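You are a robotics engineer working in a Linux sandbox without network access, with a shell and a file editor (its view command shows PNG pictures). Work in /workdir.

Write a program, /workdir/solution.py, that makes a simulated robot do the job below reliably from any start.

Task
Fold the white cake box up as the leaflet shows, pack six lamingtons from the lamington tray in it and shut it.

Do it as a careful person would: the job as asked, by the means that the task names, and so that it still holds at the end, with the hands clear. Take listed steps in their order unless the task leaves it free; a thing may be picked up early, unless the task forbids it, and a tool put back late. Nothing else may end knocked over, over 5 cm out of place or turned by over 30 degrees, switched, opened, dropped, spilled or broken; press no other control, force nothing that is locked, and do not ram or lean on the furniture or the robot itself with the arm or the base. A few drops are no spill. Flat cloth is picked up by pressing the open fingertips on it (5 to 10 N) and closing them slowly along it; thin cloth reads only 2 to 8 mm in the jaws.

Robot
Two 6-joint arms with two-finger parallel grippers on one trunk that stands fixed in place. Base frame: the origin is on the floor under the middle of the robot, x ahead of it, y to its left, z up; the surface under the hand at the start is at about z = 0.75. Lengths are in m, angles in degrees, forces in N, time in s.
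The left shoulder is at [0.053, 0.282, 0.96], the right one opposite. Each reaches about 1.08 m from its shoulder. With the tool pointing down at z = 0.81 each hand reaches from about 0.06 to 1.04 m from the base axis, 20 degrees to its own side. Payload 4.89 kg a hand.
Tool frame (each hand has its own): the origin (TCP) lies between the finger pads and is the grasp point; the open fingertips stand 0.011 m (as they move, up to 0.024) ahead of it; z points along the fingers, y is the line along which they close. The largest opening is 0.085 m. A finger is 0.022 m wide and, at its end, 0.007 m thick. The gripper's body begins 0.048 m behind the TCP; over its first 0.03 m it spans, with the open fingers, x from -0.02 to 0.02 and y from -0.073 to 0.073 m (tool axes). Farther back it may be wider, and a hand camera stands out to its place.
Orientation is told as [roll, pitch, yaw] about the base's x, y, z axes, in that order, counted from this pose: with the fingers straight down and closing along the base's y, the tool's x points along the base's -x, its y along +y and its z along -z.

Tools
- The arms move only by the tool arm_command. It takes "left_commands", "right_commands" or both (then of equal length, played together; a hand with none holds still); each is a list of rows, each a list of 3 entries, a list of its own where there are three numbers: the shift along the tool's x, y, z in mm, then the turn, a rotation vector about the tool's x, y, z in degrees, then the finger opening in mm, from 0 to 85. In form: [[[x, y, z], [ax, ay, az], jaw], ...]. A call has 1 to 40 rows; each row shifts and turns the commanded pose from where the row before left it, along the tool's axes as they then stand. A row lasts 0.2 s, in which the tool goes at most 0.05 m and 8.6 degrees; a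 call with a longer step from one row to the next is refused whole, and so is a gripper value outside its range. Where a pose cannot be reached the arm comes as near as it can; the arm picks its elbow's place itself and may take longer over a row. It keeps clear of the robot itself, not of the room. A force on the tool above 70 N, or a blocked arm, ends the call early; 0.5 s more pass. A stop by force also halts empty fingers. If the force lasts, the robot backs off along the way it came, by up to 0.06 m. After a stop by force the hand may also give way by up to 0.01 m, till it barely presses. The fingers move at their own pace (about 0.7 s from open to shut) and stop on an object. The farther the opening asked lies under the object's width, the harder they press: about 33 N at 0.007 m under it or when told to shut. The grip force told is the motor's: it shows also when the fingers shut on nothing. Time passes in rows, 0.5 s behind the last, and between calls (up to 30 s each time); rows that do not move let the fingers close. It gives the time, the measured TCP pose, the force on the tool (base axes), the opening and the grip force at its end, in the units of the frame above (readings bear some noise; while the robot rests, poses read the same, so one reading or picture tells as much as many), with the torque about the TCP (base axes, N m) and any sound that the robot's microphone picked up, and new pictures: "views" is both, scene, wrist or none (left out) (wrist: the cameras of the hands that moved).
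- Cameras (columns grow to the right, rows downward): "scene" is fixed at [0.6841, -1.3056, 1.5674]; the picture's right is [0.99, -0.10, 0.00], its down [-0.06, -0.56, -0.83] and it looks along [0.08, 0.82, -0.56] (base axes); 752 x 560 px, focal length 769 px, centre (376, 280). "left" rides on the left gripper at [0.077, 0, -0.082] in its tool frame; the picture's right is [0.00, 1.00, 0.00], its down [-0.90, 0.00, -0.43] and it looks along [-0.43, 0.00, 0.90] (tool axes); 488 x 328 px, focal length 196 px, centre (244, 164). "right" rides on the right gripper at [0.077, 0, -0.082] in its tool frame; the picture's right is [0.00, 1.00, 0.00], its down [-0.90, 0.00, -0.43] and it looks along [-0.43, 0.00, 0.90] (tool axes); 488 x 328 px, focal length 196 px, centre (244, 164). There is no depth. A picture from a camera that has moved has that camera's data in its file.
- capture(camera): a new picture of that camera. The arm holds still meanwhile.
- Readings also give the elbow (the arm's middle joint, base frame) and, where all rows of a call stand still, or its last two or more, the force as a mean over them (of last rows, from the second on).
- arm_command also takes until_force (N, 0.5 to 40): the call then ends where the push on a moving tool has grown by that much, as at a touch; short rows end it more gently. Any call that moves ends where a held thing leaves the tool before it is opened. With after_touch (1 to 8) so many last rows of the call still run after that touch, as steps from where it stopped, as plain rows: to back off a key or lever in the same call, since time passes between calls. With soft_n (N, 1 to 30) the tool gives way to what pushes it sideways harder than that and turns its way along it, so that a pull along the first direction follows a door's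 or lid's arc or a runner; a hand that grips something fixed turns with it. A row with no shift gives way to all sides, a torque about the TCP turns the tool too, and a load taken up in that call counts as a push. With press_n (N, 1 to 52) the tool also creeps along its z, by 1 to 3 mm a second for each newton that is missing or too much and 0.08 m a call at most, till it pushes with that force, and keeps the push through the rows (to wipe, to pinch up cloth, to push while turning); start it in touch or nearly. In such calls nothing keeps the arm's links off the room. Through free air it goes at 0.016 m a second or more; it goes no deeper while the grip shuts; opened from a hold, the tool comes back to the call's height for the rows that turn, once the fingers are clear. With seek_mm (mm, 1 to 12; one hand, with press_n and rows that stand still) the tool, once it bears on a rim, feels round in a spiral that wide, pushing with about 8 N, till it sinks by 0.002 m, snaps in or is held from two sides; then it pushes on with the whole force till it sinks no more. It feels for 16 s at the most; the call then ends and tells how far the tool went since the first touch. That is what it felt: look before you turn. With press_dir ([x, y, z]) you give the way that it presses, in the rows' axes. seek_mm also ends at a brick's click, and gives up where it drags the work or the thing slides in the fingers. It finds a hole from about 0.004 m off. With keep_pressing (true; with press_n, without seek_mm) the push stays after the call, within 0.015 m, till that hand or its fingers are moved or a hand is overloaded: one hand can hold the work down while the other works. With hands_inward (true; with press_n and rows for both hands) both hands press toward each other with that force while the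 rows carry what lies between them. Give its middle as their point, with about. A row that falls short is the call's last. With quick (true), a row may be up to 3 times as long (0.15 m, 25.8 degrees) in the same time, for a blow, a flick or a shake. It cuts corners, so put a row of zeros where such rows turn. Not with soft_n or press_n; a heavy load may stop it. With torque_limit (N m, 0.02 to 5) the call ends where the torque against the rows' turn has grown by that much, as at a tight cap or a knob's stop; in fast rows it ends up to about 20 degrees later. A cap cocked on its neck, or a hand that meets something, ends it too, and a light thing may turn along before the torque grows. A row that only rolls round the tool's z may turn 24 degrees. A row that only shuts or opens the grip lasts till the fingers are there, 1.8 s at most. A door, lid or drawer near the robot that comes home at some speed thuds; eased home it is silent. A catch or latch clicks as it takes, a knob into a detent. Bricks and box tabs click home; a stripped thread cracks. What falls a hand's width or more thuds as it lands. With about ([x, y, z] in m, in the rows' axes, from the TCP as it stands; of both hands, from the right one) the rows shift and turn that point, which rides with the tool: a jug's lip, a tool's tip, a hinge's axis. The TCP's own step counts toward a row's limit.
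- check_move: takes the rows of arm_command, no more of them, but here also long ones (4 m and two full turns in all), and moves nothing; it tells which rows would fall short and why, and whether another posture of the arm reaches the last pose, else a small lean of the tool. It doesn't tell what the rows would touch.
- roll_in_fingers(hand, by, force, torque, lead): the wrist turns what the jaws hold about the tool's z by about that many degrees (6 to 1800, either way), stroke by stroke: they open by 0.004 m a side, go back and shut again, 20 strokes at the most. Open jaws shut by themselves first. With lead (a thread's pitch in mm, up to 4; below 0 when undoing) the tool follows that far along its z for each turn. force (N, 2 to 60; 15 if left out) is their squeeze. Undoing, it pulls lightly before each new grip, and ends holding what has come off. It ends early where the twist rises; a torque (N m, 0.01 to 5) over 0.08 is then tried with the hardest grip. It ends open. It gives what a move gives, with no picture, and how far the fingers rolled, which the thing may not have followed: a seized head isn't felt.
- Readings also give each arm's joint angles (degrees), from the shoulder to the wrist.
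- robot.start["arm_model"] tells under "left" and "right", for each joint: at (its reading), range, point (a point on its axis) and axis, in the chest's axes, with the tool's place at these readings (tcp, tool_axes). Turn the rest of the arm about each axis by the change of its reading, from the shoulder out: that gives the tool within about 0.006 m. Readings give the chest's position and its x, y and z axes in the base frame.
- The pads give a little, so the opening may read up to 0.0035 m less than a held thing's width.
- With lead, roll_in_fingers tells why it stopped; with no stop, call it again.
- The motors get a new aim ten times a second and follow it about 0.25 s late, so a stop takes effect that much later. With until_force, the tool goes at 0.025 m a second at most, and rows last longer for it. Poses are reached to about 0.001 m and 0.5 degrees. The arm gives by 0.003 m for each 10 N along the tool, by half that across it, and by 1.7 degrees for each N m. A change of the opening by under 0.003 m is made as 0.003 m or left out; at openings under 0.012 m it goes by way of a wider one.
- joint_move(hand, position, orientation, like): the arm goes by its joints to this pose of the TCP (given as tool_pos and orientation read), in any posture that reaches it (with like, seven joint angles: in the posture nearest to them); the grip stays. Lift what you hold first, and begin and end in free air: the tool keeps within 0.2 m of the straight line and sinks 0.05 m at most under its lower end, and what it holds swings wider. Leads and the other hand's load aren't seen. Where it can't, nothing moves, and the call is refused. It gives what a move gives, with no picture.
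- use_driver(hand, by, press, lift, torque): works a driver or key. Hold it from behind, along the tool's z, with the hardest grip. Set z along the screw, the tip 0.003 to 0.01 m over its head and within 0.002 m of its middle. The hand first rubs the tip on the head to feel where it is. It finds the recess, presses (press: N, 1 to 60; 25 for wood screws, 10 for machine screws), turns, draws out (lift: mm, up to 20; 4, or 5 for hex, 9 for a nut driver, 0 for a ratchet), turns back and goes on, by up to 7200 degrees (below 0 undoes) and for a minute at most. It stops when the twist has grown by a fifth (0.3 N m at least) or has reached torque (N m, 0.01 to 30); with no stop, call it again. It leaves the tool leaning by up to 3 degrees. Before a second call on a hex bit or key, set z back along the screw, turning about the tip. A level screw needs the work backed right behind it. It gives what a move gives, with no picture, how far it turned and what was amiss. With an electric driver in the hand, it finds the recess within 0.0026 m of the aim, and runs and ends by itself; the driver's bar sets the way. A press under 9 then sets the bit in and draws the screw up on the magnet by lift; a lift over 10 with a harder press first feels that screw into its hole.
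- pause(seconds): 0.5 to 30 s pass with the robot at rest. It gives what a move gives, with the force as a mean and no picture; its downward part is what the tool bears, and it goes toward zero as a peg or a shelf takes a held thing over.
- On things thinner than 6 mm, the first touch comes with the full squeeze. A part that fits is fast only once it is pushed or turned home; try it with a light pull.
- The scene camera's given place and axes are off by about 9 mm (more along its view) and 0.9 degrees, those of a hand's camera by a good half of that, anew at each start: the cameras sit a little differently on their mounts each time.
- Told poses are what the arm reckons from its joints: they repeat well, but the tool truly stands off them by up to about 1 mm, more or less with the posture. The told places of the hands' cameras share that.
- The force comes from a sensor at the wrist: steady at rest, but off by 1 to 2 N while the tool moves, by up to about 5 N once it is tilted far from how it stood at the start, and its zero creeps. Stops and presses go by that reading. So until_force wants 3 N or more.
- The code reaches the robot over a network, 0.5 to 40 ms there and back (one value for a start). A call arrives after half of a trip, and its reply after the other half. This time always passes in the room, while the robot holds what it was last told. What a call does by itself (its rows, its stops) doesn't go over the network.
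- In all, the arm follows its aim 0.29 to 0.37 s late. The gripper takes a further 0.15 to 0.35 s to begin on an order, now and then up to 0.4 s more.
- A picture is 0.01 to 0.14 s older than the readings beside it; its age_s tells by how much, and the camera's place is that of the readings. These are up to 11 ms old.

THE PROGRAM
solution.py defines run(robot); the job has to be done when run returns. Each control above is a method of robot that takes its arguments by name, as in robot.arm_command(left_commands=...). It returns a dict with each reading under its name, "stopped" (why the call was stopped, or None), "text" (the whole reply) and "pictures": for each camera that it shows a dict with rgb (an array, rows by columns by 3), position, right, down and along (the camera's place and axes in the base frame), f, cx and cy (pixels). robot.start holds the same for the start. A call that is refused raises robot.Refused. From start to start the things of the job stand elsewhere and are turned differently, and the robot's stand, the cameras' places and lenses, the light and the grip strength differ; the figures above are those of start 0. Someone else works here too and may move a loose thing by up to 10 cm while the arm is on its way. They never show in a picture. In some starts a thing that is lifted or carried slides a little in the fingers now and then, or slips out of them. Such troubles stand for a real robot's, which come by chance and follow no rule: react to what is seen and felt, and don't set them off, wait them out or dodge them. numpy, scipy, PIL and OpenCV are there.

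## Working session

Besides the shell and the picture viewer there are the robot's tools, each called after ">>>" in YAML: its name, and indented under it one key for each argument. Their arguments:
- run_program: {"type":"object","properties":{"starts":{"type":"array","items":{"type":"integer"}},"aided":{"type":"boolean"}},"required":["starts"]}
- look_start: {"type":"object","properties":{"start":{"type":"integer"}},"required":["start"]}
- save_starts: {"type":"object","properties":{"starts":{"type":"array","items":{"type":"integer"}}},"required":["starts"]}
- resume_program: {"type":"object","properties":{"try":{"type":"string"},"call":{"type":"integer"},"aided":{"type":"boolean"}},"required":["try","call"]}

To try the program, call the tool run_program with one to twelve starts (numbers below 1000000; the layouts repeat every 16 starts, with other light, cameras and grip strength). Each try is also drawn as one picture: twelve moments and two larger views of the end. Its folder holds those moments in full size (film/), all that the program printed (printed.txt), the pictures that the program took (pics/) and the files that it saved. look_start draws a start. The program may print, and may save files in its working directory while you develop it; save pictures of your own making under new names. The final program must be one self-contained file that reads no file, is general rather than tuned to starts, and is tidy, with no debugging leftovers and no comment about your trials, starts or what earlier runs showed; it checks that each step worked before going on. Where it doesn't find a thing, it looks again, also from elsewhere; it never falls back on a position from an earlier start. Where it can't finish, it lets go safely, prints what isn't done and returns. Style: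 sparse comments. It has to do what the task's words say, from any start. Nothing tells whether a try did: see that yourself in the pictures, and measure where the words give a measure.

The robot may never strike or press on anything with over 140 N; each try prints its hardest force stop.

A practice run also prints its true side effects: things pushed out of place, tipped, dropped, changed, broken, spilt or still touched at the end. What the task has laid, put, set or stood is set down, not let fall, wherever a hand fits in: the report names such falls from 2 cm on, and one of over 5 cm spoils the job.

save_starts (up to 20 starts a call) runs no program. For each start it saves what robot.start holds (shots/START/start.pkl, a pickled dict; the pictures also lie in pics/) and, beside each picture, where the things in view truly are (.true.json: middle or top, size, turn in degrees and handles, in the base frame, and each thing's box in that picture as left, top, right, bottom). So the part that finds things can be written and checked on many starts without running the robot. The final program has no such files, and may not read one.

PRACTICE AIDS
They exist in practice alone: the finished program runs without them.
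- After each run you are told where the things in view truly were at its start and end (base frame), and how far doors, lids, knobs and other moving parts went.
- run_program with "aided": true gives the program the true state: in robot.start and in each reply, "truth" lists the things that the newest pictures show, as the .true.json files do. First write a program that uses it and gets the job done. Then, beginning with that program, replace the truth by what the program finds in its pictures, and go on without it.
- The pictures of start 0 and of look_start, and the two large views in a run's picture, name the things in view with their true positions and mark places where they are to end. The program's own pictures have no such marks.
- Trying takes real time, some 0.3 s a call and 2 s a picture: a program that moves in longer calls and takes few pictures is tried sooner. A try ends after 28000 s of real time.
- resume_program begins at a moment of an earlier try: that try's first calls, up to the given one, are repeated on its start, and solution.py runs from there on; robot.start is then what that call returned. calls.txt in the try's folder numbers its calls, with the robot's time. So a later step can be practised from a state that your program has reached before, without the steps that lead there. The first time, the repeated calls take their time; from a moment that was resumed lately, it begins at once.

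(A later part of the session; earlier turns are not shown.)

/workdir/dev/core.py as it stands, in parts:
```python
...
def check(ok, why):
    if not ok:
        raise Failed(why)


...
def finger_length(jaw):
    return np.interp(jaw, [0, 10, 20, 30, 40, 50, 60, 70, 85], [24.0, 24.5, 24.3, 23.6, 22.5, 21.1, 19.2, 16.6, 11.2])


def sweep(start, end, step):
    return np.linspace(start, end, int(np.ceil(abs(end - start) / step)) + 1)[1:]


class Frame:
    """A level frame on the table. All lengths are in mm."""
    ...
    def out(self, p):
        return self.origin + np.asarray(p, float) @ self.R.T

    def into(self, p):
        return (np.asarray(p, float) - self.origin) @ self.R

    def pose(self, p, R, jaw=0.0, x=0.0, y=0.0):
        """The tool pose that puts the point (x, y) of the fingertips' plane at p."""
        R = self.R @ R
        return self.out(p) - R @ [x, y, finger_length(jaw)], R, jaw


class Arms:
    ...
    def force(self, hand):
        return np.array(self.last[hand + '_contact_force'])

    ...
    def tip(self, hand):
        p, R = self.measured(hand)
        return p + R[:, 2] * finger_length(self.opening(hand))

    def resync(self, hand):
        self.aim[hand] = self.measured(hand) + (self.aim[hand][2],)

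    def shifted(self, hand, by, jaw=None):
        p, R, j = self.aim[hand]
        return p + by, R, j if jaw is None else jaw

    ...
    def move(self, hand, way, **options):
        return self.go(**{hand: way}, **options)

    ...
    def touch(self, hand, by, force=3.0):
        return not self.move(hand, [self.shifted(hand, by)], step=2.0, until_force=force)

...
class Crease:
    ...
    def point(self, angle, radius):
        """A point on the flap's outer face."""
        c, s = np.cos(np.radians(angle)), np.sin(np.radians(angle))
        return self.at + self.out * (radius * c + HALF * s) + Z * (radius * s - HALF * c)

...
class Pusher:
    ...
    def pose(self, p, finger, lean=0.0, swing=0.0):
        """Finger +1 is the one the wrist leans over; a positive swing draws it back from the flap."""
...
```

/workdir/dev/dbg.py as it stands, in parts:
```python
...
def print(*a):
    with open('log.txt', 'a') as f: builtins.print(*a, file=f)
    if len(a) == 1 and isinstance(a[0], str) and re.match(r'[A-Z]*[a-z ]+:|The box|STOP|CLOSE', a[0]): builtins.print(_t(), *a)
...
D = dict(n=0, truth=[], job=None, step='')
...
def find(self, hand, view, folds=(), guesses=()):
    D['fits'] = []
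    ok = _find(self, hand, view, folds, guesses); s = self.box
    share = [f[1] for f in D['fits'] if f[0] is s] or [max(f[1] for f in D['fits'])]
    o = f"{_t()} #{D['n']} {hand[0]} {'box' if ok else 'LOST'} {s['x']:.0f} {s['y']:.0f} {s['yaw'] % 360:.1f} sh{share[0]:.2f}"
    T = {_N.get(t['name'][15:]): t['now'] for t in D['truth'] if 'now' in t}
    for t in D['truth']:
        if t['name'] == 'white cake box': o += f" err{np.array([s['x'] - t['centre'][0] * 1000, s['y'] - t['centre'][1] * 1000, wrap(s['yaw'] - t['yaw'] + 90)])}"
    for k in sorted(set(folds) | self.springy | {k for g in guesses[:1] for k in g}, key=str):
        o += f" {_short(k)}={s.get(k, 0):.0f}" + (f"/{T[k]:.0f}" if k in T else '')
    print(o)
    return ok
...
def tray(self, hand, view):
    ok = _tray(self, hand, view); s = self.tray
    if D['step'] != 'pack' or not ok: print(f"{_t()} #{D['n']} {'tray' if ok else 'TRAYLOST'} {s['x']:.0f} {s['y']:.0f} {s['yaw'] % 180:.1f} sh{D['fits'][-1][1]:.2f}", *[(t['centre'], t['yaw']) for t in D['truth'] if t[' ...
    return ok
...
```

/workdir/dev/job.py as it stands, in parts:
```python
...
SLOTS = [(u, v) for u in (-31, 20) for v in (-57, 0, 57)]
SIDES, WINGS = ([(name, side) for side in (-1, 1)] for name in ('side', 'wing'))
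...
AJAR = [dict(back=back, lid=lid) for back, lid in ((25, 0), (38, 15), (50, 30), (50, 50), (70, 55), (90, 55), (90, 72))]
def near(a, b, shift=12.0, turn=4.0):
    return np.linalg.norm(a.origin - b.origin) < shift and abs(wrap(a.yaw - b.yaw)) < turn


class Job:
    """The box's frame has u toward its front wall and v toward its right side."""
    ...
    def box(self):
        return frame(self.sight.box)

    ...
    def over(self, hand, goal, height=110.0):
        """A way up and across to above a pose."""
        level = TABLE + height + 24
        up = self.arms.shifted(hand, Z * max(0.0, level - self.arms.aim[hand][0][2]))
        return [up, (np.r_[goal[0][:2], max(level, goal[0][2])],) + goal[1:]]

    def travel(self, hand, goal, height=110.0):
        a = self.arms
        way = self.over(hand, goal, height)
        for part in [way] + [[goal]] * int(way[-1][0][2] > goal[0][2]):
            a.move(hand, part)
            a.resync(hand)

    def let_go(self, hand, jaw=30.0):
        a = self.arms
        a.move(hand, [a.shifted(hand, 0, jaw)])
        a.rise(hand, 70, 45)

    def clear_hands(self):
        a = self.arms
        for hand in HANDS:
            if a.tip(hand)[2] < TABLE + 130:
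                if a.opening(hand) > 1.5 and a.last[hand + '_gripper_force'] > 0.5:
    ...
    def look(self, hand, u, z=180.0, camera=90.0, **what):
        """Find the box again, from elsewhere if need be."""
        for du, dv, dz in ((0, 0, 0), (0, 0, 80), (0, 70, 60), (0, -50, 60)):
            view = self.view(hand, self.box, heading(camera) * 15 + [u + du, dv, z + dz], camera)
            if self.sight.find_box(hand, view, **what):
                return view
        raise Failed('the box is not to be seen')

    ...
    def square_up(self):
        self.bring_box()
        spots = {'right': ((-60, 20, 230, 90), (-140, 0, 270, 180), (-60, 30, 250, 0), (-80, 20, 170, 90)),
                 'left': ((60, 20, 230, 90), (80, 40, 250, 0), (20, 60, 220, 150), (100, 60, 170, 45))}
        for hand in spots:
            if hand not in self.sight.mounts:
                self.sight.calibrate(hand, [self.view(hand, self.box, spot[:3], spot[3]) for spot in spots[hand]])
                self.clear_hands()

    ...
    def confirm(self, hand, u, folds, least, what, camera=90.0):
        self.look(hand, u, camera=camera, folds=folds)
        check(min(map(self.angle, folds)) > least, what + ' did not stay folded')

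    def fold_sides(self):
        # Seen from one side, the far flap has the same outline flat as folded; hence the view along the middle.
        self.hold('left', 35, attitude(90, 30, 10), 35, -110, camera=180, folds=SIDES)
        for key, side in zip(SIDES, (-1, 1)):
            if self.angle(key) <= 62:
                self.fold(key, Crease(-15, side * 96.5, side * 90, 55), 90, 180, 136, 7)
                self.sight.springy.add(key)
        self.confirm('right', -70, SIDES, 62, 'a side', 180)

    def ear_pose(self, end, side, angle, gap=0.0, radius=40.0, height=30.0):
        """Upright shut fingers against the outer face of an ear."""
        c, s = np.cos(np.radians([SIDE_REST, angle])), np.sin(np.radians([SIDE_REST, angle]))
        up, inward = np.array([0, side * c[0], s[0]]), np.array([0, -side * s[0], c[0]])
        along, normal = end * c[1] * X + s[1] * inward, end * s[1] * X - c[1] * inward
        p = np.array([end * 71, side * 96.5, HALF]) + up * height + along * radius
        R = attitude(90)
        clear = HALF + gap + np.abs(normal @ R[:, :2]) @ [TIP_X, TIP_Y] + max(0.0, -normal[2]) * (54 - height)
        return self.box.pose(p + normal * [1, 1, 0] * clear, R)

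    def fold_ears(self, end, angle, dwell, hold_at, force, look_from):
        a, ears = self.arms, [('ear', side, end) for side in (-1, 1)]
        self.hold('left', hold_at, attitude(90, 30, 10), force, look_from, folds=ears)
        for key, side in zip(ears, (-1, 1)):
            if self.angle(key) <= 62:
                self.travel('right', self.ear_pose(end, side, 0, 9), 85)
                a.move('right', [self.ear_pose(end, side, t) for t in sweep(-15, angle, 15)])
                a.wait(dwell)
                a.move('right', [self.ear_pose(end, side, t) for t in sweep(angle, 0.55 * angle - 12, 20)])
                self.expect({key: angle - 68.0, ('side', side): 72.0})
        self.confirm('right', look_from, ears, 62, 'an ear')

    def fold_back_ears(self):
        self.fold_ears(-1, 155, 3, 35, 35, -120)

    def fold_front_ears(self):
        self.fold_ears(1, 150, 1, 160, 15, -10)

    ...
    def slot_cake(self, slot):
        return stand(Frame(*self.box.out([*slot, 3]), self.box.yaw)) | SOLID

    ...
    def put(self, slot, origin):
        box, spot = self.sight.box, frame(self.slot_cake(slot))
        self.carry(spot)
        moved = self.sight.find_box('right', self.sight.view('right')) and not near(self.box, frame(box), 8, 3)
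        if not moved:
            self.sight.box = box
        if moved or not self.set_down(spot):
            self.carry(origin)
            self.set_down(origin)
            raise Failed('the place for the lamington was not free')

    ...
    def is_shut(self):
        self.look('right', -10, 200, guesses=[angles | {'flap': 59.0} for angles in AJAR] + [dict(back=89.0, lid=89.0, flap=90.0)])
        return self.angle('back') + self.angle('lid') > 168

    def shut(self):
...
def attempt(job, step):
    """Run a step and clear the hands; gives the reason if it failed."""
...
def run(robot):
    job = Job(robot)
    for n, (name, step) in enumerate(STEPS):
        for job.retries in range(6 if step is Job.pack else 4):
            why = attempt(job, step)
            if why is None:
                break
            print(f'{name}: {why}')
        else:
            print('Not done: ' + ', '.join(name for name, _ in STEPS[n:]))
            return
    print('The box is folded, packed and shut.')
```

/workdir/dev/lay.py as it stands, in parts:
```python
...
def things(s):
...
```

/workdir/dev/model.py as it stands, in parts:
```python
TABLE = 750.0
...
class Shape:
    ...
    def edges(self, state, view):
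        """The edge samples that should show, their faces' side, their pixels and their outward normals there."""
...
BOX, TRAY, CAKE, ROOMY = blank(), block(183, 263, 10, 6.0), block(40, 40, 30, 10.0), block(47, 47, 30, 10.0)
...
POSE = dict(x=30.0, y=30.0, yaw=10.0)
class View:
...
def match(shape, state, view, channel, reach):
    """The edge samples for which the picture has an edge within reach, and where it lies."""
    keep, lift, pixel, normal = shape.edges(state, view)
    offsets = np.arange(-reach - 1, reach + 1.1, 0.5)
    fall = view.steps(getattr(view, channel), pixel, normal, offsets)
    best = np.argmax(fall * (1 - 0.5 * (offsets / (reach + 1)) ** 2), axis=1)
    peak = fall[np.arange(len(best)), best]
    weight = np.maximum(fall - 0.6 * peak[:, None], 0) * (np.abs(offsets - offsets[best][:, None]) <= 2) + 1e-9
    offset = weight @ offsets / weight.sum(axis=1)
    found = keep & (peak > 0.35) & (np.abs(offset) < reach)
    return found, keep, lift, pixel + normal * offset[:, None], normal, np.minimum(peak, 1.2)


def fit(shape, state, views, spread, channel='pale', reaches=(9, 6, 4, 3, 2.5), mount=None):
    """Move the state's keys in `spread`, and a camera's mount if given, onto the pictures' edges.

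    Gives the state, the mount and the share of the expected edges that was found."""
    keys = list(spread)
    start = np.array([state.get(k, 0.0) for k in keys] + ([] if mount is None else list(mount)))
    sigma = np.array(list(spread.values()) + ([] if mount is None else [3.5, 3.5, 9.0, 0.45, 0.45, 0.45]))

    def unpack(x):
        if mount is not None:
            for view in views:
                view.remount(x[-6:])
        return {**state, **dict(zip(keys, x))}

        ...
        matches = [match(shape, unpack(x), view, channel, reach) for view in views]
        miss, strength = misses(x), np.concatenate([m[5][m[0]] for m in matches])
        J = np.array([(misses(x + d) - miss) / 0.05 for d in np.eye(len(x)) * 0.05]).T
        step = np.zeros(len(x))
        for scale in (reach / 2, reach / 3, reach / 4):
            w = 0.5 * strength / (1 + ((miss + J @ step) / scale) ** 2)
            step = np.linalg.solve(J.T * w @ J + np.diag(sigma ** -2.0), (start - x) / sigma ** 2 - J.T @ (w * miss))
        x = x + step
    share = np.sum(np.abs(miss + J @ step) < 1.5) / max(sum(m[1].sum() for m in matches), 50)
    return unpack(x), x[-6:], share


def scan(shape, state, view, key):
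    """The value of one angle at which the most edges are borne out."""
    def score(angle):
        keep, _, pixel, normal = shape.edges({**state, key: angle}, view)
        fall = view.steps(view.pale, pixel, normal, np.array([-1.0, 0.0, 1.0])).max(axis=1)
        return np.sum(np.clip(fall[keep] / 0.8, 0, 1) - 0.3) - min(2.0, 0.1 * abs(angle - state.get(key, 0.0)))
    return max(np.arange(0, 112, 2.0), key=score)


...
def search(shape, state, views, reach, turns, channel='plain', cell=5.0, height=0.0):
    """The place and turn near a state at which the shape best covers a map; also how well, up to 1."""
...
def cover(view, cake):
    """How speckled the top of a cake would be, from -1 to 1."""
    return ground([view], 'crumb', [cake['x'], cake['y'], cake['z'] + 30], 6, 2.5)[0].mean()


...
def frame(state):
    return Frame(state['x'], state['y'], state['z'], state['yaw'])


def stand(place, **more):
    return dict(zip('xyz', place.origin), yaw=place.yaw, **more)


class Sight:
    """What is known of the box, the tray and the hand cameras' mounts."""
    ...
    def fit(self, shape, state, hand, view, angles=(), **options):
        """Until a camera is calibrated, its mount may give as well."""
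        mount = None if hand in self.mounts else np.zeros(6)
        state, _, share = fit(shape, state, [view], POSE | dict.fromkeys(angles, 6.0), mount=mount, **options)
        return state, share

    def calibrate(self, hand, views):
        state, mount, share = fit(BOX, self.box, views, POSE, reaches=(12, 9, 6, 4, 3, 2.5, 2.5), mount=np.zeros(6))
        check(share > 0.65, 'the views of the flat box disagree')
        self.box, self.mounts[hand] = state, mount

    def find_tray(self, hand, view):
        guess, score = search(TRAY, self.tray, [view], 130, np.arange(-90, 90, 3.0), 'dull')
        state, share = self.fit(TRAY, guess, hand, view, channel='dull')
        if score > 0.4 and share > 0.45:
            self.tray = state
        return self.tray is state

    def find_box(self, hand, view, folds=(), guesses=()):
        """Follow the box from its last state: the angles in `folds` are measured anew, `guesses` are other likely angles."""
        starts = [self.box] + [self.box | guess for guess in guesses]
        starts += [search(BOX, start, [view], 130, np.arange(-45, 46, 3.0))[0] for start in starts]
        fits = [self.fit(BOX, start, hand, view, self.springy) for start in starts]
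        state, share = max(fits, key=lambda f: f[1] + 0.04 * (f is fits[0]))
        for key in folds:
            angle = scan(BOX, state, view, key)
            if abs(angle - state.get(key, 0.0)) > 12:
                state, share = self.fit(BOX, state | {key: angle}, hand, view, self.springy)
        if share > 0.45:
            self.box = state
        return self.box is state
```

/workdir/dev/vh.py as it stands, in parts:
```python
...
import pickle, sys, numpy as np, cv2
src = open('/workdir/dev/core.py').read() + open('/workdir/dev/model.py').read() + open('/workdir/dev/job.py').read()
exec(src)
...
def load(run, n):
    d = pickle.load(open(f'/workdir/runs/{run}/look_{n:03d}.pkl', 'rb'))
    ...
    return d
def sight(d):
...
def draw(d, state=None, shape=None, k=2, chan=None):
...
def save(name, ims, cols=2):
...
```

```bash
cd /workdir && cp dev/model.py dev/model_050.py && cp dev/job.py dev/job_050.py && python3 - <<'E'
import re
p='/workdir/dev/model.py'; s=open(p).read()
s=s.replace("best = np.argmax(fall * (1 - 0.5 * (offsets / (reach + 1)) ** 2), axis=1)","best = np.argmax(np.tanh(fall / 1.5) * (1 - 0.4 * (offsets / (reach + 1)) ** 2), axis=1)")
s=s.replace("""    Gives the state, the mount and the share of the expected edges that was found.\"\"\"""","""    Gives the state, the mount, and how many edge samples were found of how many expected.\"\"\"""")
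s=s.replace("""    share = np.sum(np.abs(miss + J @ step) < 1.5) / max(sum(m[1].sum() for m in matches), 50)
    return unpack(x), x[-6:], share
""","""    return Fit(unpack(x), x[-6:], np.sum(np.abs(miss + J @ step) < 1.5), max(sum(m[1].sum() for m in matches), 50))
""")
s=s.replace('''def fit(shape, state, views, spread, channel='pale', reaches=(9, 6, 4, 3, 2.5), mount=None):
    """Move the state's keys in `spread`, and a camera's mount if given, onto the pictures' edges.

    Gives the state, the mount, and how many edge samples were found of how many expected."""
''','''class Fit:
    def __init__(self, state, mount, found, expected):
        self.state, self.mount = state, mount
        self.share, self.merit = found / expected, found - 0.6 * (expected - found)


def fit(shape, state, views, spread, channel='pale', reaches=(9, 6, 4, 3, 2.5), mount=None):
    """Move the state's keys in `spread`, and a camera's mount if given, onto the pictures' edges."""
''')
s=s.replace("""        state, _, share = fit(shape, state, [view], POSE | dict.fromkeys(angles, 6.0), mount=mount, **options)
        return state, share
""","""        return fit(shape, state, [view], POSE | dict.fromkeys(angles, 6.0), mount=mount, **options)
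""")
s=s.replace("""        state, mount, share = fit(BOX, self.box, views, POSE, reaches=(12, 9, 6, 4, 3, 2.5, 2.5), mount=np.zeros(6))
        check(share > 0.65, 'the views of the flat box disagree')
        self.box, self.mounts[hand] = state, mount
""","""        best = fit(BOX, self.box, views, POSE, reaches=(12, 9, 6, 4, 3, 2.5, 2.5), mount=np.zeros(6))
        check(best.share > 0.65, 'the views of the flat box disagree')
        self.box, self.mounts[hand] = best.state, best.mount
""")
s=s.replace("""        state, share = self.fit(TRAY, guess, hand, view, channel='dull')
        if score > 0.4 and share > 0.45:
            self.tray = state
        return self.tray is state
""","""        best = self.fit(TRAY, guess, hand, view, channel='dull')
        if score > 0.4 and best.share > 0.45:
            self.tray = best.state
        return self.tray is best.state
""")
a=s.index("        starts = [self.box] + [self.box | guess")
s=s[:a]+"""        starts = [self.box] + [self.box | guess for guess in guesses]
        starts += [search(BOX, start, [view], 130, np.arange(-45, 46, 3.0))[0] for start in starts]
        fits = [self.fit(BOX, self.box, hand, view, self.springy, reaches=(3, 3, 2.5))]
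        fits += [self.fit(BOX, start, hand, view, self.springy) for start in starts]
        best = max(fits, key=lambda f: f.merit + 4 * (f in fits[:2]))
        for key in folds:
            angle = scan(BOX, best.state, view, key)
            if abs(angle - best.state.get(key, 0.0)) > 12:
                best = self.fit(BOX, best.state | {key: angle}, hand, view, self.springy)
        if folds:
            best = self.fit(BOX, best.state, hand, view, self.springy | set(folds), reaches=(4, 3, 2.5))
        if best.share > 0.45:
            self.box = best.state
        return self.box is best.state

"""
s=s.replace("np.arange(0, 112, 2.0)","np.arange(0, 102, 2.0)")
open(p,'w').write(s)
E
time python3 dev/reg.py
```

```text
455 lost 0 rms [1.72, 1.48, 0.54] >4: 13
{'side': '-0.8+-13.5', 'ear': '-0.1+-1.1', 'front': '0.6+-0.9', 'inner': '-1.1+-0.4', 'ridge': '-0.4+-1.0', 'wing': '-0.7+-2.6', 'flap': '-0.7+-2.9', 'back': '-5.0+-2.4', 'lid': '5.0+-2.4'}
049_start1 20 fold_sides r  [ 0.9 -0.6 -0.1] {'s-': '-1/79'}
049_start1 22 fold_sides r  [ 1.3 -1.  -0. ] {'s-': '-2/79'}
049_start1 23 fold_sides r  [ 1.  -1.2 -0. ] {'s-': '-2/79'}
049_start1 25 fold_sides r  [ 1.2 -1.2  0. ] {'s-': '-1/79'}
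049_start1 26 fold_sides r  [ 1.  -1.1  0. ] {'s-': '-1/79'}
049_start1 28 fold_sides r  [ 1.  -0.9  0.1] {'s-': '-1/79'}
049_start1 29 fold_sides r  [ 1.5 -1.3 -0. ] {'s-': '-1/79'}
049_start2 32 fold_lid_flaps r  [-1.5  0.2  0.6] {'flap': '-10/0'}
049_start4 71 shut r  [ 2.2  1.5 -0.1] {'lid': '102/92'}
049_start7 72 shut r  [ 4.6  1.9 -0.1] {}
049_start7 73 shut r  [4.1 2.1 0. ] {}
050_start1 21 fold_back_ears r  [ 1.5  0.1 -0.5] {'s+': '113/79'}
050_start1 22 fold_back_ears r  [ 1.9 -0.4 -0.7] {'s+': '112/79'}
050_start10 20 fold_back_ears r  [-0.  -0.3 -0.4] {'s+': '91/79'}
050_start10 21 fold_back_ears r  [ 0.5 -0.3 -0.5] {'s+': '90/79'}
050_start11 42 fold_lid_flaps r  [-5.4 -1.9  0.7] {}
050_start11 45 fold_lid_flaps r  [-6.8 -0.1  1.2] {}
050_start11 46 fold_lid_flaps r  [-5.3 -0.1  0.8] {}
050_start11 47 fold_lid_flaps r  [-4.9 -1.8  0.8] {}
050_start11 48 fold_lid_flaps r  [-6.2  1.4  1.1] {}
050_start12 20 fold_back_ears r  [ 0.4 -2.5 -0.4] {'s+': '91/80'}
050_start12 21 fold_back_ears r  [ 0.8 -2.3 -0.5] {'s+': '90/80'}
050_start12 45 pack r  [ 2.7 -0.7 -0.2] {'back': '17/26'}
050_start8 63 pack l  [-1.  -0.2  0.5] {'lid': '8/-1'}
real	1m22.667s
user	2m40.194s
sys	0m1.429s
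```

```bash
cd /workdir && cat > dev/t10.py <<'E'
exec(open('/workdir/dev/vh.py').read())
ims=[]
for run,n,f in (('050_start1',20,SIDES),('050_start12',20,[('ear',1,-1),('ear',-1,-1)]),('050_start11',45,WINGS),('049_start7',72,[])):
    d=load(run,n); s=sight(d); s.find_box(d['hand'],d['view'],folds=f)
    print({k:round(v) for k,v in s.box.items()})
    ims.append(draw(d,s.box))
save('o.png',ims)
E
python3 dev/t10.py; grep -n "mount\|#4[0-9]" runs/050_start11/log.txt | cut -c1-150
```

```text
{'x': 712, 'y': -200, 'z': 750, 'yaw': 88, ('side', -1): 79, ('side', 1): 79}
{'x': 711, 'y': -199, 'z': 750, 'yaw': 94, ('side', -1): 82, ('side', 1): 91, ('ear', 1, -1): -1, ('ear', -1, -1): -2}
{'x': 704, 'y': -87, 'z': 750, 'yaw': 91, ('side', -1): 89, ('side', 1): 89, ('ear', -1, -1): 89, ('ear', 1, -1): 89, ('ear', -1, 1): 89, ('ear', 1, 1): 89, 'front': 90, 'ridge': 87, 'inner': 92, ('wing', -1): -3, ('wing', 1): -6}
{'x': 713, 'y': -82, 'z': 750, 'yaw': 91, ('side', -1): 89, ('side', 1): 89, ('ear', -1, -1): 89, ('ear', 1, -1): 89, ('ear', -1, 1): 89, ('ear', 1, 1): 89, 'front': 90, 'ridge': 87, 'inner': 92, ('wing', -1): 94, ('wing', 1): 94, 'flap': 90, 'back': 87, 'lid': 93}
7:mount right [-2.  -4.5  3.2 -0.2  0.5  0.2]
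8:mount left [-0.7  4.4  5.1  0.7 -0.1 -1.1]
56:428s #40 l box 708 -194 90.1 sh0.68 err[-3.  -0.3 -0.9] s-=92/90 s+=70 front=39/39
60:502s #41 l box 705 -198 89.4 sh0.83 err[-2.9 -1.1 -0.6] s-=91/89 s+=91/90 front=89/90 inner=92/92 ridge=87/87
62:508s #42 r box 703 -199 90.8 sh0.87 err[-5.5 -1.9  0.8] w-=0/0 w+=0/0 flap=0/0
63:515s #43 r box 707 -196 90.3 sh0.70 err[-0.8  0.6  0.3]
64:531s #44 r box 710 -86 90.2 sh0.74 err[-1.   0.9  0.2]
65:536s #45 r box 704 -87 91.2 sh0.84 err[-6.8 -0.1  1.2]
66:542s #46 r box 706 -87 90.8 sh0.99 err[-5.3 -0.1  0.8]
69:594s #47 r box 707 -89 90.7 sh0.76 err[-4.9 -1.7  0.7] w-=94/95 w+=94/95
71:614s #48 r box 706 -87 91.1 sh0.75 err[-6.2  0.2  1.1] flap=59/58
73:621s #49 r box 709 -86 90.4 sh0.69 err[-1.7  0.5  0.4] back=0/-0
```

View /workdir/dev/o.png

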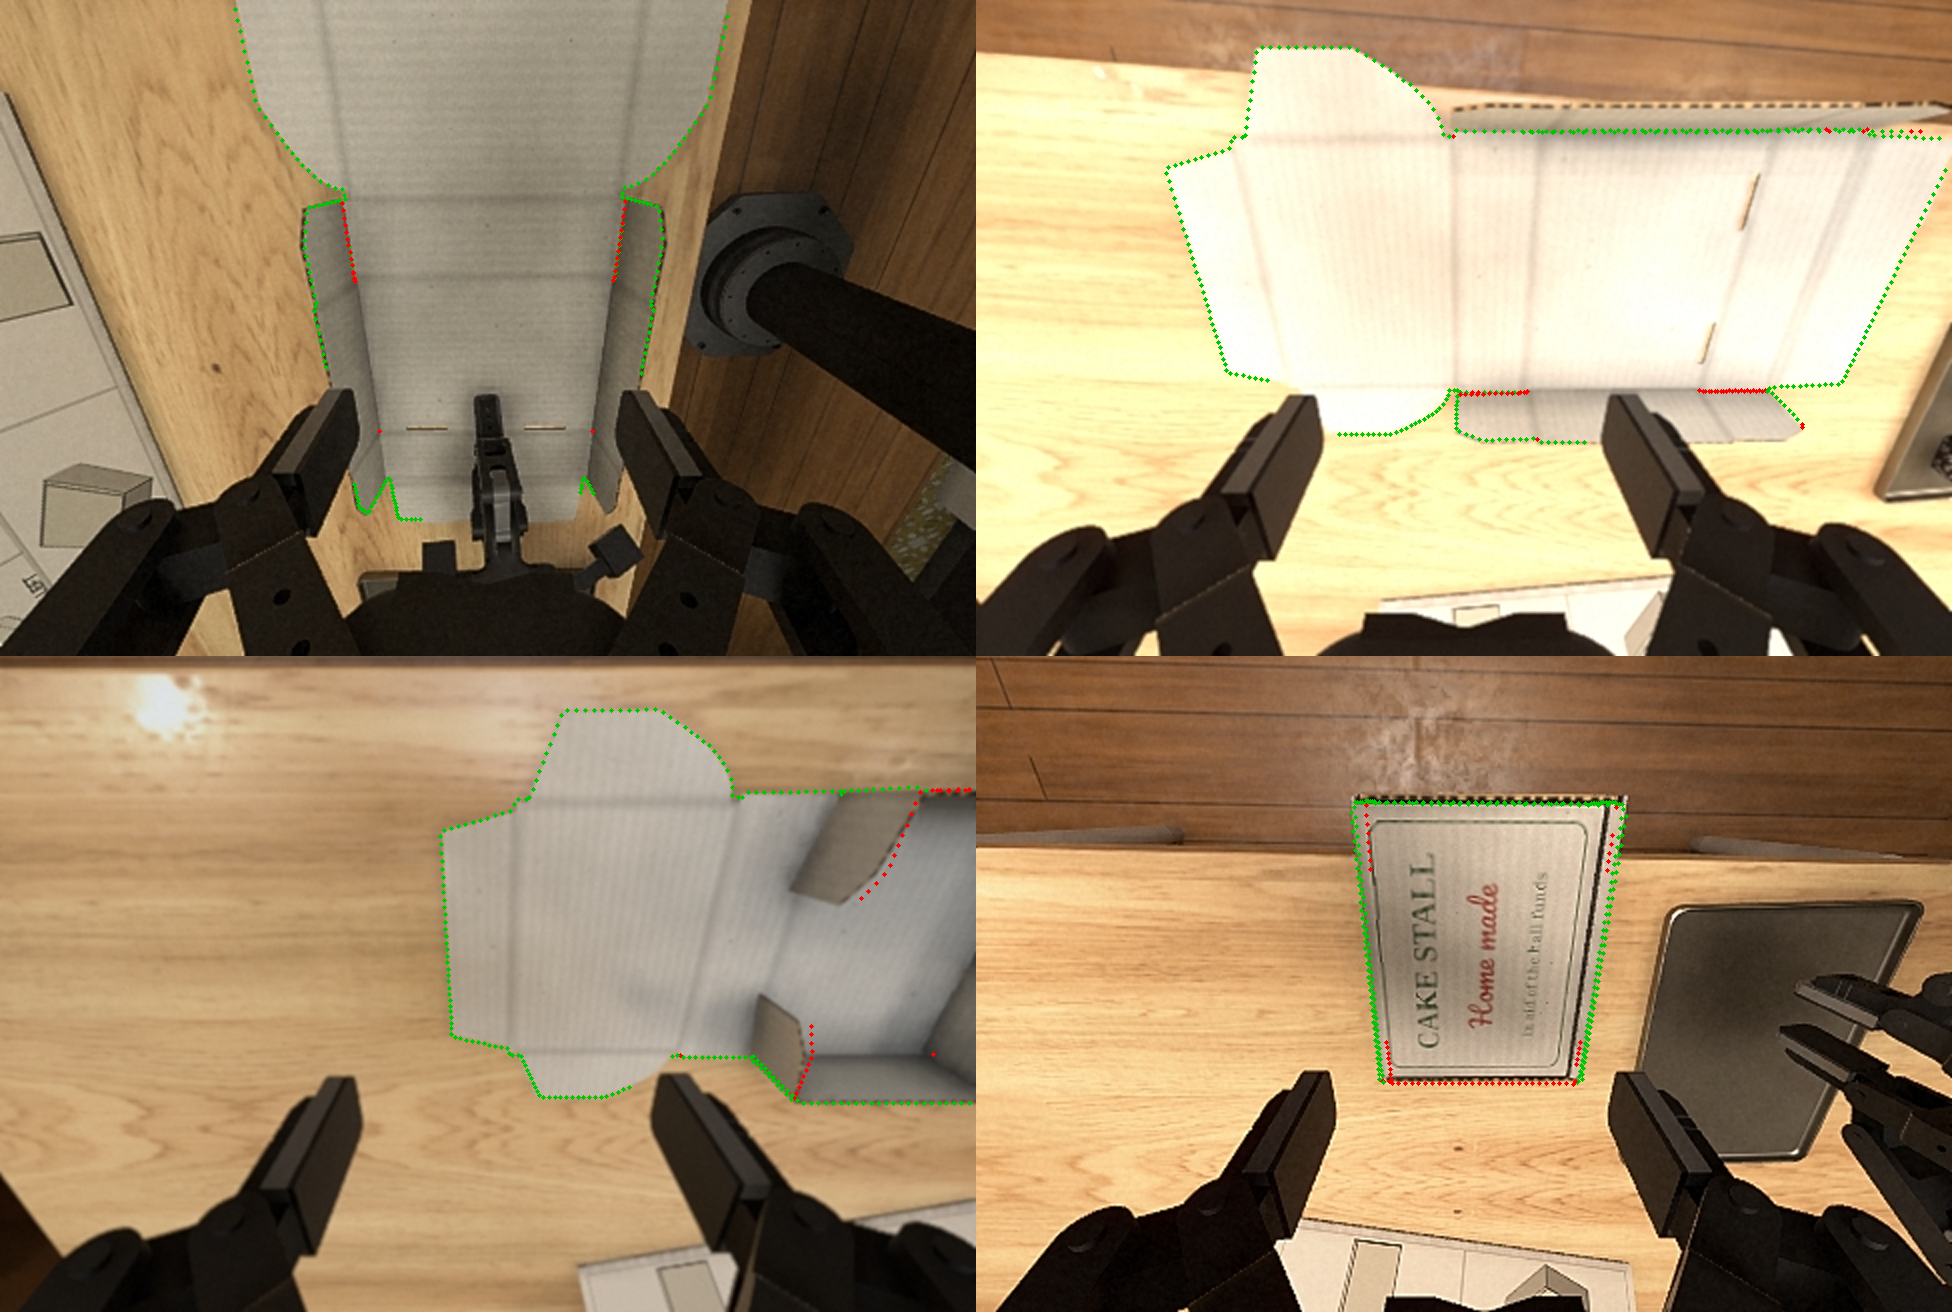

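```bash
cd /workdir && sed -n 9,58p runs/050_start11/log.txt | cut -c1-150; tail -22 runs/050_start11/log.txt | cut -c1-150; cat runs/053_start11/printed.txt | cut -c1-200; grep -n "capture" runs/050_start11/calls.txt | sed -n 15,30p
```

```text
== fold_sides
56s #15 r box 706 -193 92.7 sh0.77 err[-2.1 -1.3  0.7] s-=0 s+=0/0
65s #16 r box 706 -192 92.7 sh0.89 err[-2.2  0.   0.7]
  71s feel_table -0.3
  72s force r [ -15.1 -164.6    2.1] F[ -1.  -16.6   0.5] j19.2
  98s feel_table -2.5
  100s force r [-13.9 168.2  -2.8] F[-1.9 25.2  6. ] j19.2
121s #17 r box 704 -195 92.0 sh0.76 err[-3.6 -1.7  1. ] s-=79/79 s+=1/0
folding the sides: a side did not stay folded
== fold_sides
130s #18 r box 705 -194 92.0 sh0.76 err[-2.8 -0.9  1. ] s-=78/79 s+=1
139s #19 r box 705 -192 92.1 sh0.87 err[-3.   0.6  1.1] s-=80/79 s+=-2/0
  148s feel_table 0.6
  149s force r [-13.5 167.2  -0.4] F[-1.6 20.6  4.1] j19.6
170s #20 r box 706 -195 92.1 sh0.79 err[-1.8 -2.2  1.1] s-=79/79 s+=-0/0
folding the sides: a side did not stay folded
== fold_sides
179s #21 r box 705 -194 92.0 sh0.77 err[-3.  -1.2  1. ] s-=78/79 s+=0
188s #22 r box 704 -192 92.1 sh0.87 err[-3.8  0.7  1.1] s-=80/79 s+=-1/0
  197s feel_table -2.5
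  198s force r [-13.2 166.7  -2.4] F[ 3.1 16.8  6.2] j19.6
  199s force r [-13.  166.7  -2.4] F[ 1.2 15.3  5.8] j19.6
219s #23 r box 706 -195 92.1 sh0.79 err[-1.8 -2.1  1.1] s-=79/79 s+=-0/0
folding the sides: a side did not stay folded
== fold_sides
228s #24 r box 705 -195 92.3 sh0.79 err[-3.4 -2.7  1.3] s-=79/79 s+=0
238s #25 r box 704 -192 92.3 sh0.88 err[-3.6  0.9  1.3] s-=80/79 s+=-1/0
  246s feel_table 0.6
269s #26 r box 709 -195 92.7 sh0.77 err[-1.9 -1.9  0.7] s-=79/79 s+=79/78
== fold_back_ears
277s #27 r box 707 -192 93.0 sh0.83 err[-3.5 -0.3  1. ] e--=0/-1 e+-=0/0 s-=79/79 s+=79/78
284s #28 r box 707 -192 92.9 sh0.84 err[-3.4  0.1  0.9] s-=80/79 s+=79/78
311s #29 r box 700 -177 94.0 sh0.77 err[-2.6  0.1  1. ] e--=74/79 e+-=87 s-=74/72 s+=74/74
== fold_front_ears
319s #30 r box 700 -178 94.1 sh0.77 err[-1.8 -0.5  1.1] e-+=0/-1 e++=0/0 s-=74/72 s+=74/74
326s #31 r box 700 -179 94.1 sh0.80 err[-2.5 -0.9  1.1] s-=74/72 s+=74/74
337s #32 r box 710 -195 91.5 sh0.80 err[-2.4 -0.8  0.5] s-=74/72 s+=74/74
342s #33 r box 710 -193 91.5 sh0.76 err[-1.6  0.7  0.5] s-=75/72 s+=74/74
348s #34 r box 710 -194 91.5 sh0.77 err[-1.6  0.1  0.5] s-=74 s+=74/74
371s #35 r box 710 -195 91.6 sh0.71 err[-2.5 -0.7  0.6] e-+=82/78 e++=82/82 s-=74 s+=71/69
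== raise_front
379s #36 l box 709 -193 90.1 sh0.63 err[-2.7  0.7 -0.9] s-=74/72 s+=70/69 front=0/-1
385s #37 l box 709 -193 90.1 sh0.58 err[-2.8  1.2 -0.9] s-=75/72 s+=70/69
  393s feel_table -0.6
411s #38 l box 711 -196 90.1 sh0.64 err[-2.7 -1.4 -0.9] s-=74/72 s+=71/69 front=40
== roll_front
419s #39 l box 710 -196 90.3 sh0.65 err[-3.4 -1.1 -0.7] s-=76/72 s+=70/69 front=40/40 inner=0/1 ridge=0/1
428s #40 l box 708 -194 90.1 sh0.68 err[-3.  -0.3 -0.9] s-=92/90 s+=70 front=39/39
  481s TXT heard: click, click
  481s squeeze_front [69.3 -0.1 11.5] F[-2.6  0.3 -0.1] j9.6
614s #48 r box 706 -87 91.1 sh0.75 err[-6.2  0.2  1.1] flap=59/58
== raise_back
621s #49 r box 709 -86 90.4 sh0.69 err[-1.7  0.5  0.4] back=0/-0
628s #50 r box 709 -85 90.4 sh0.66 err[-1.8  0.5  0.4]
649s #51 r box 708 -86 91.0 sh0.68 err[-3.  -0.2  1. ] back=0 lid=4
raising the back wall: the back wall did not stay folded
== raise_back
657s #52 r box 709 -87 90.9 sh0.67 err[-2.5 -1.   0.9] back=-2/-0 lid=8/7
663s #53 r box 708 -87 91.1 sh0.67 err[-3.3 -1.2  1.1] back=-3 lid=9
687s #54 r box 709 -86 90.7 sh0.56 err[-2.8  1.3  0.7] back=1 lid=29
raising the back wall: the back wall did not stay folded
== raise_back
695s #55 r box 708 -87 91.1 sh0.64 err[-2.5  0.2  1.1] back=-4/0 lid=12/7
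702s #56 r box 708 -88 91.1 sh0.63 err[-3.7 -1.1  1.1] back=-3 lid=10
724s #57 r box 708 -87 91.2 sh0.51 err[-4.  -0.   1.2] back=2 lid=29
raising the back wall: the back wall did not stay folded
== raise_back
732s #58 r box 710 -89 90.9 sh0.67 err[-2.3 -0.9  0.9] back=-3/0 lid=11/7
738s #59 r box 709 -88 91.0 sh0.70 err[-3.3 -0.3  1. ] back=-2 lid=10
762s #60 r box 709 -87 90.8 sh0.53 err[-3.6  1.3  0.8] back=3 lid=29
raising the back wall: the back wall did not stay folded
Not done: raising the back wall, packing, shutting the lid, putting the tray back
s 285s L [34.  -0.3  3.7] F[ 3.9  6.2 28.4] j0.0 [-30.7, -5.2, 4.1] 21.5 R [-123.9   13.1  180.2] F[ 0.8 -0.5  0.4] j85.2
t 289s L [33.9 -0.5  3.7] F[ 3.9  7.  34.1] j0.0 [-30.9, -5.2, 4.0] 22.1 R [-110.5 -129.8   31.3] F[ 1.  -0.1  0.9] j0.0
f 292s L [37.9 -1.5  3.8] F[13.5  5.6 32.9] j0.0 [-30.4, -5.0, 4.1] 22.8 R [-41.1 -75.3  34.7] F[-2.2 -0.2  1.5] j0.0
w 296s L [37.7 -1.7  3.7] F[13.3  5.7 34.6] j0.0 [-30.5, -5.0, 4.1] 21.8 R [-40.8 -75.5  34.6] F[-2.  -0.5  0.9] j0.0
b 298s L [37.4 -1.7  3.7] F[12.6  5.8 34.9] j0.0 [-30.6, -5.0, 4.1] 22.9 R [-92.6 -70.   39.9] F[1.3 0.1 0.2] j0.0
t 301s L [37.1 -1.8  3.8] F[10.5  6.2 34.6] j0.0 [-30.7, -5.0, 4.1] 22.6 R [-111.4  130.3   30.2] F[ 0.9 -0.5  0.6] j0.0
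f 304s L [36.9 -1.9  3.8] F[ 9.5  4.9 34.2] j0.0 [-30.7, -5.0, 4.1] 22.2 R [-40.   76.4  35. ] F[ 0.1 -0.9  0.9] j0.0
w 307s L [36.7 -2.   3.8] F[ 9.2  5.1 34.3] j0.0 [-30.7, -5.1, 4.2] 22.3 R [-40.2  76.3  34.9] F[ 0.1 -1.1  0.7] j0.0
b 309s L [36.7 -2.   3.8] F[ 9.4  4.5 34.1] j0.0 [-30.7, -5.1, 4.2] 22.3 R [-92.2  69.7  39.7] F[1.1 0.4 0.4] j0.0
38:38 55.5 s capture
43:43 64.8 s capture
63:63 120.8 s capture
67:67 130.0 s capture
72:72 139.4 s capture
84:84 169.9 s capture
88:88 179.1 s capture
93:93 188.5 s capture
105:105 219.0 s capture
109:109 228.2 s capture
114:114 237.5 s capture
127:127 268.6 s capture
131:131 277.4 s capture
135:135 283.7 s capture
148:148 310.6 s capture
152:152 319.1 s capture
```

```bash
cd /workdir && for r in runs/04[0-9]* runs/050*; do f=$r/log.txt; [ -f $f ] || f=$r/printed.txt; echo $r $(grep -o "feel_table.*" $f | sed 's/feel_table//' | tr -d '\n' | cut -c1-100); done; cat dev/lay.py | head -30
```

```text
runs/040_start6
runs/041_start6
runs/042_start0
runs/042_start3
runs/042_start6
runs/043_start5 -0.4 -0.5 -0.8 -0.4 -0.4 -0.6
runs/044_start5
runs/045_start5
runs/046_start5
runs/047_start5
runs/048_start5
runs/049_start1 -0.2 -0.5
runs/049_start2 -0.6 -0.6 -0.4 -0.8 -0.7 -0.7
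runs/049_start4 -0.2 -0.4 -0.9 -0.3 -0.1 0.0
runs/049_start7 -0.5 0.4 -0.8 -0.3 0.6 0.6 -0.2
runs/050_start1 -0.1 -0.3 -0.4 -0.2 -0.5 -0.2
runs/050_start10 -0.3 -2.5 -0.4 -0.3 -2.5 -0.5
runs/050_start11 -0.3 -2.5 0.6 -2.5 0.6 -0.6 -0.3 -0.4 -0.2
runs/050_start12 -0.9 -3.1 -0.1 -0.7 -2.9 -0.9
runs/050_start8 -0.5 -2.7 -0.5 -0.4 -2.6 -0.5
runs/050_start9 -0.2 -2.4 -0.3 0.1 -2.1 -0.2
import json,glob,numpy as np,pickle
def things(s):
    T={}
    C=[]
    for f in sorted(glob.glob(f'/workdir/shots/{s}/pics/*.true.json')):
        for t in json.load(open(f))['things']:
            if t['name']=='lamington':
                if t['centre'] not in [c['centre'] for c in C]: C.append(t)
            else: T[t['name']]=t
    return T,C
if __name__=='__main__':
  for s in range(16):
    T,C=things(s)
    b=T.get('white cake box'); tr=T.get('lamington tray'); lf=T.get('leaflet')
    st=pickle.load(open(f'/workdir/shots/{s}/start.pkl','rb'))
    o=f"{s:2d} box {b['centre'][0]:.3f} {b['centre'][1]:.3f} a={(b['yaw']-90)%360:.0f}"
    if tr:
        a=np.radians(tr['yaw']); R=np.array([[np.cos(a),-np.sin(a)],[np.sin(a),np.cos(a)]])
        P=np.array(tr['centre'][:2])+np.array([[sx*.095,sy*.135] for sx in(-1,1) for sy in(-1,1)])@R.T
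        o+=f" | tray {tr['centre'][0]:.3f} {tr['centre'][1]:.3f} yaw {tr['yaw']%180:.0f} x {P[:,0].min():.2f}..{P[:,0].max():.2f} y {P[:,1].min():.3f}..{P[:,1].max():.3f}"
    else: o+=f" | cakes mean {np.mean([c['centre'] for c in C],0).round(3)} n={len(C)}"
    if lf: o+=f" | leaf {lf['centre'][:2]} {lf['yaw']}"
    o+=f" | L {st['left_tool_pos']} R {st['right_tool_pos']} other {[k for k in T if not k.startswith(('white','lam','leaf'))]}"
    print(o)
```

```bash
cd /workdir && python3 - <<'E'
p='/workdir/dev/job.py'; s=open(p).read()
def rep(a,b):
    global s
    assert s.count(a)==1,(s.count(a),a)
    s=s.replace(a,b)
rep("""        a = self.arms
        way = self.over(hand, goal, height)
        for part in [way] + [[goal]] * int(way[-1][0][2] > goal[0][2]):
            a.move(hand, part)
            a.resync(hand)
""","""        \"\"\"Go over everything to a pose, and feel the last of the way down among the things.\"\"\"
        a = self.arms
        clear = (np.r_[goal[0][:2], max(goal[0][2], TABLE + 62 + finger_length(goal[2]))],) + goal[1:]
        a.move(hand, self.over(hand, goal, height) + [clear] * (height > 62))
        a.resync(hand)
        if a.aim[hand][0][2] > goal[0][2] + 3:
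            check(a.move(hand, [goal], step=5.0, until_force=7), 'something is in the way of the hand')
            a.resync(hand)
""")
rep("""        a = self.arms
        for gap in (6, 12):
            self.travel(hand, tool.pose(tool.crease.point(0, tool.crease.width + gap) + Z * 7, -1, 0, 6), 110 if gap == 6 else 10)
            zero = a.force(hand)
            touched = a.touch(hand, -Z * 12)
            level = self.box.into(a.tip(hand))[2]
            if not touched or level < -2:
                # The flap overhangs the table; if taking it low down fails, the table's edge may be in the way.
                goal = self.floor + (0.6 if self.retries % 2 else -2.5)
                a.move(hand, [a.shifted(hand, Z * (goal - level))])
                return goal, zero
            if level < 1.6:
                self.floor = level
                return level - 0.3, zero
""","""        a, out = self.arms, self.box.R @ tool.crease.out
        level = lambda: self.box.into(a.tip(hand))[2]
        for gap in (6, 12):
            self.travel(hand, tool.pose(tool.crease.point(0, tool.crease.width + gap) + Z * 7, -1, 0, 6), 110 if gap == 6 else 10)
            zero = a.force(hand)
            if not a.touch(hand, -Z * 12) or level() < self.floor - 1.2:
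                # Past the table's edge: close up to the card, where there may still be some table.
                a.move(hand, [a.shifted(hand, Z * (self.floor + 1.5 - level()))])
                met = a.touch(hand, -out * (gap + 5))
                a.move(hand, [a.shifted(hand, out * (1 if met else gap + 5))])
                a.touch(hand, -Z * 4)
                a.resync(hand)
                return level() - 0.3, zero
            if level() < 1.6:
                self.floor = level()
                return self.floor - 0.3, zero
""")
rep("""    def ear_pose(self, end, side, angle, gap=0.0, radius=40.0, height=30.0):
        \"\"\"Upright shut fingers against the outer face of an ear.\"\"\"
""","""    def ear_pose(self, end, side, angle, gap=0.0, radius=40.0):
        \"\"\"Upright shut fingers against an ear's outer face; low at first, or the side would tip and jam the ear.\"\"\"
        height = np.interp(angle, [50, 100], [16, 30])
""")
rep("""    def fold_ears(self, end, angle, dwell, hold_at, force, look_from):
        a, ears = self.arms, [('ear', side, end) for side in (-1, 1)]
""","""    def fold_ears(self, end, angle, dwell, least, hold_at, force, look_from):
        \"\"\"An ear left under `least` degrees would stop the wall that rises behind it.\"\"\"
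        a, ears, least = self.arms, [('ear', side, end) for side in (-1, 1)], least - 2 * self.retries
""")
rep("""            if self.angle(key) <= 62:
                self.travel('right', self.ear_pose(end, side, 0, 9), 85)
                a.move('right', [self.ear_pose(end, side, t) for t in sweep(-15, angle, 15)])
""","""            if self.angle(key) <= least:
                self.travel('right', self.ear_pose(end, side, 0, 9), 85)
                check(a.move('right', [self.ear_pose(end, side, t) for t in sweep(-15, angle, 15)], until_force=12), 'an ear jammed')
""")
rep("self.confirm('right', look_from, ears, 62, 'an ear')","self.confirm('right', look_from, ears, least, 'an ear')")
rep("self.fold_ears(-1, 155, 3, 35, 35, -120)","self.fold_ears(-1, 155, 3, 82, 35, 35, -120)")
rep("self.fold_ears(1, 150, 1, 160, 15, -10)","self.fold_ears(1, 150, 1, 77, 160, 15, -10)")
rep("not near(self.box, frame(box), 8, 3)","not near(self.box, frame(box), 13, 5)")
rep("""        self.look('right', -10, 200, guesses=[angles | {'flap': 59.0} for angles in AJAR] + [dict(back=89.0, lid=89.0, flap=90.0)])
        return self.angle('back') + self.angle('lid') > 168
""","""        view = self.look('right', -10, 200, guesses=[angles | {'flap': 59.0} for angles in AJAR] + [dict(back=89.0, lid=89.0, flap=90.0)])
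        return self.angle('back') + self.angle('lid') > 168 and np.mean([cover(view, self.slot_cake(slot)) for slot in SLOTS]) < 0.4
""")
rep("""((-60, 20, 230, 90), (-140, 0, 270, 180), (-60, 30, 250, 0), (-80, 20, 170, 90))""","""((40, 20, 230, 90), (-140, 0, 270, 180), (-60, 30, 250, 10), (-240, 20, 190, 90))""")
rep("""((60, 20, 230, 90), (80, 40, 250, 0), (20, 60, 220, 150), (100, 60, 170, 45))""","""((180, 40, 200, 90), (80, 40, 250, 0), (40, 60, 220, 150), (-30, 60, 200, 90))""")
rep("""        for job.retries in range(6 if step is Job.pack else 4):
            why = attempt(job, step)
""","""        for retries in range(6 if step is Job.pack else 4):
            job.retries = retries
            why = attempt(job, step)
""")
open(p,'w').write(s)

p='/workdir/dev/dbg.py'; s=open(p).read()
rep("""share = [f[1] for f in D['fits'] if f[0] is s] or [max(f[1] for f in D['fits'])]""","""share = [f.share for f in D['fits'] if f.state is s] or [max(f.share for f in D['fits'])]
    pickle.dump(dict(folds=folds, guesses=guesses), open(f"find_{D['n']:03d}.pkl", 'wb'))""")
rep("D['fits'][-1][1]:.2f","D['fits'][-1].share:.2f")
open(p,'w').write(s)
E
cat > dev/t10.py <<'E'
exec(open('/workdir/dev/vh.py').read())
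import glob
for run in ['049_start2','049_start4','049_start7','050_start1','050_start8','050_start9','050_start10','050_start12']:
    for f in sorted(glob.glob(f'/workdir/runs/{run}/look_*.pkl'))[-9:]:
        n=int(f[-7:-4]); d=load(run,n)
        if d['tag']!='shut' or abs(d['tools']['right'][0][2]-961)>6 : continue
        s=sight(d); s.find_box('right',d['view'],guesses=[a|{'flap':59.0} for a in AJAR]+[dict(back=89.0,lid=89.0,flap=90.0)])
        B=frame(s.box)
        c=[cover(d['view'],stand(Frame(*B.out([*slot,3]),B.yaw))) for slot in SLOTS]
        print(run,n,round(s.box['back']),round(s.box['lid']),d['T'].get('back'),d['T'].get('lid'),np.mean(c).round(2))
E
python3 dev/t10.py
```

```text
049_start2 67 22 5 None None 0.99
049_start2 70 88 93 None 90.1 -0.6
049_start2 71 87 98 None 90.2 -0.62
049_start4 66 23 3 None None 1.0
049_start4 69 88 93 None 92.0 -0.6
049_start4 70 87 97 90.0 92.2 -0.69
049_start4 71 87 102 90.0 92.2 -0.68
049_start7 69 22 5 None None 0.99
049_start7 72 87 93 None 91.1 -0.56
049_start7 73 87 98 None 91.2 -0.6
050_start1 68 22 7 None None 0.99
050_start1 71 88 92 None 89.6 -0.55
050_start1 72 88 96 None 90.3 -0.6
050_start8 76 22 8 None None 0.99
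050_start8 79 87 93 None 90.4 -0.63
050_start8 80 87 98 None 90.4 -0.65
050_start9 67 22 8 None None 0.99
050_start9 70 88 91 None 90.2 -0.83
050_start9 71 87 94 89.6 90.6 -0.87
050_start9 72 87 97 89.5 90.9 -0.88
050_start10 67 94 89 None None 1.0
050_start10 68 94 89 None None 1.0
050_start10 69 94 90 None None 1.0
050_start12 90 22 4 None None 1.0
050_start12 93 88 92 None 89.0 -0.89
050_start12 94 88 96 None 89.9 -0.87
```

```bash
cd /workdir && cat > dev/t10.py <<'E'
exec(open('/workdir/dev/vh.py').read())
_f=Sight.fit; F=[]
def f(self,*a,**k):
    r=_f(self,*a,**k); F.append(r); return r
Sight.fit=f
ims=[]
for run,n in (('050_start10',67),('050_start9',67),('050_start9',70)):
    d=load(run,n); s=sight(d); F.clear()
    print(run,{k:round(v) for k,v in s.box.items() if isinstance(k,str)})
    s.find_box('right',d['view'],guesses=[a|{'flap':59.0} for a in AJAR]+[dict(back=89.0,lid=89.0,flap=90.0)])
    for r in F[:10]: print('  ',[round(r.state[k]) for k in ('x','y','back','lid','flap')],round(r.share,2),round(r.merit))
    ims+= [draw(d,F[0].state),draw(d,F[9].state)]
save('o.png',ims[:2]+ims[4:])
E
python3 dev/t10.py
```

```text
050_start10 {'x': 707, 'y': -87, 'z': 750, 'yaw': 91, 'front': 90, 'ridge': 87, 'inner': 92, 'flap': 59, 'back': 17, 'lid': 9}
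   [707, -84, 19, 5, 59] 0.71 147
   [708, -84, 19, 6, 59] 0.7 139
   [707, -84, 23, 1, 59] 0.71 145
   [707, -84, 23, 9, 59] 0.71 137
   [707, -85, 51, 31, 59] 0.53 75
   [707, -84, 49, 49, 59] 0.48 58
   [708, -84, 68, 56, 59] 0.44 30
   [708, -86, 100, 79, 59] 0.61 56
   [708, -85, 96, 76, 59] 0.45 24
   [707, -84, 94, 89, 90] 0.82 157
050_start9 {'x': 713, 'y': -87, 'z': 750, 'yaw': 89, 'front': 90, 'ridge': 87, 'inner': 92, 'flap': 59, 'back': 20, 'lid': 5}
   [713, -84, 22, 8, 59] 0.75 150
   [713, -83, 22, 8, 59] 0.75 150
   [713, -84, 23, 5, 59] 0.75 153
   [713, -83, 24, 15, 59] 0.74 146
   [713, -83, 49, 29, 59] 0.55 81
   [713, -83, 46, 46, 59] 0.48 53
   [713, -83, 72, 57, 59] 0.23 -59
   [713, -83, 97, 55, 59] 0.37 -2
   [713, -84, 96, 78, 59] 0.38 0
   [713, -83, 96, 89, 90] 0.72 111
050_start9 {'x': 712, 'y': -85, 'z': 750, 'yaw': 90, 'front': 90, 'ridge': 87, 'inner': 92, 'flap': 90, 'back': 90, 'lid': 89}
   [714, -81, 88, 91, 90] 0.67 128
   [714, -81, 88, 91, 90] 0.68 131
   [714, -81, 24, -1, 59] 0.53 68
   [714, -81, 37, 14, 59] 0.52 62
   [714, -81, 54, 31, 59] 0.45 34
   [714, -81, 56, 55, 59] 0.54 64
   [714, -82, 70, 58, 59] 0.4 14
   [714, -82, 89, 60, 59] 0.48 38
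   [714, -81, 88, 75, 59] 0.47 33
   [714, -81, 88, 91, 90] 0.68 131
```

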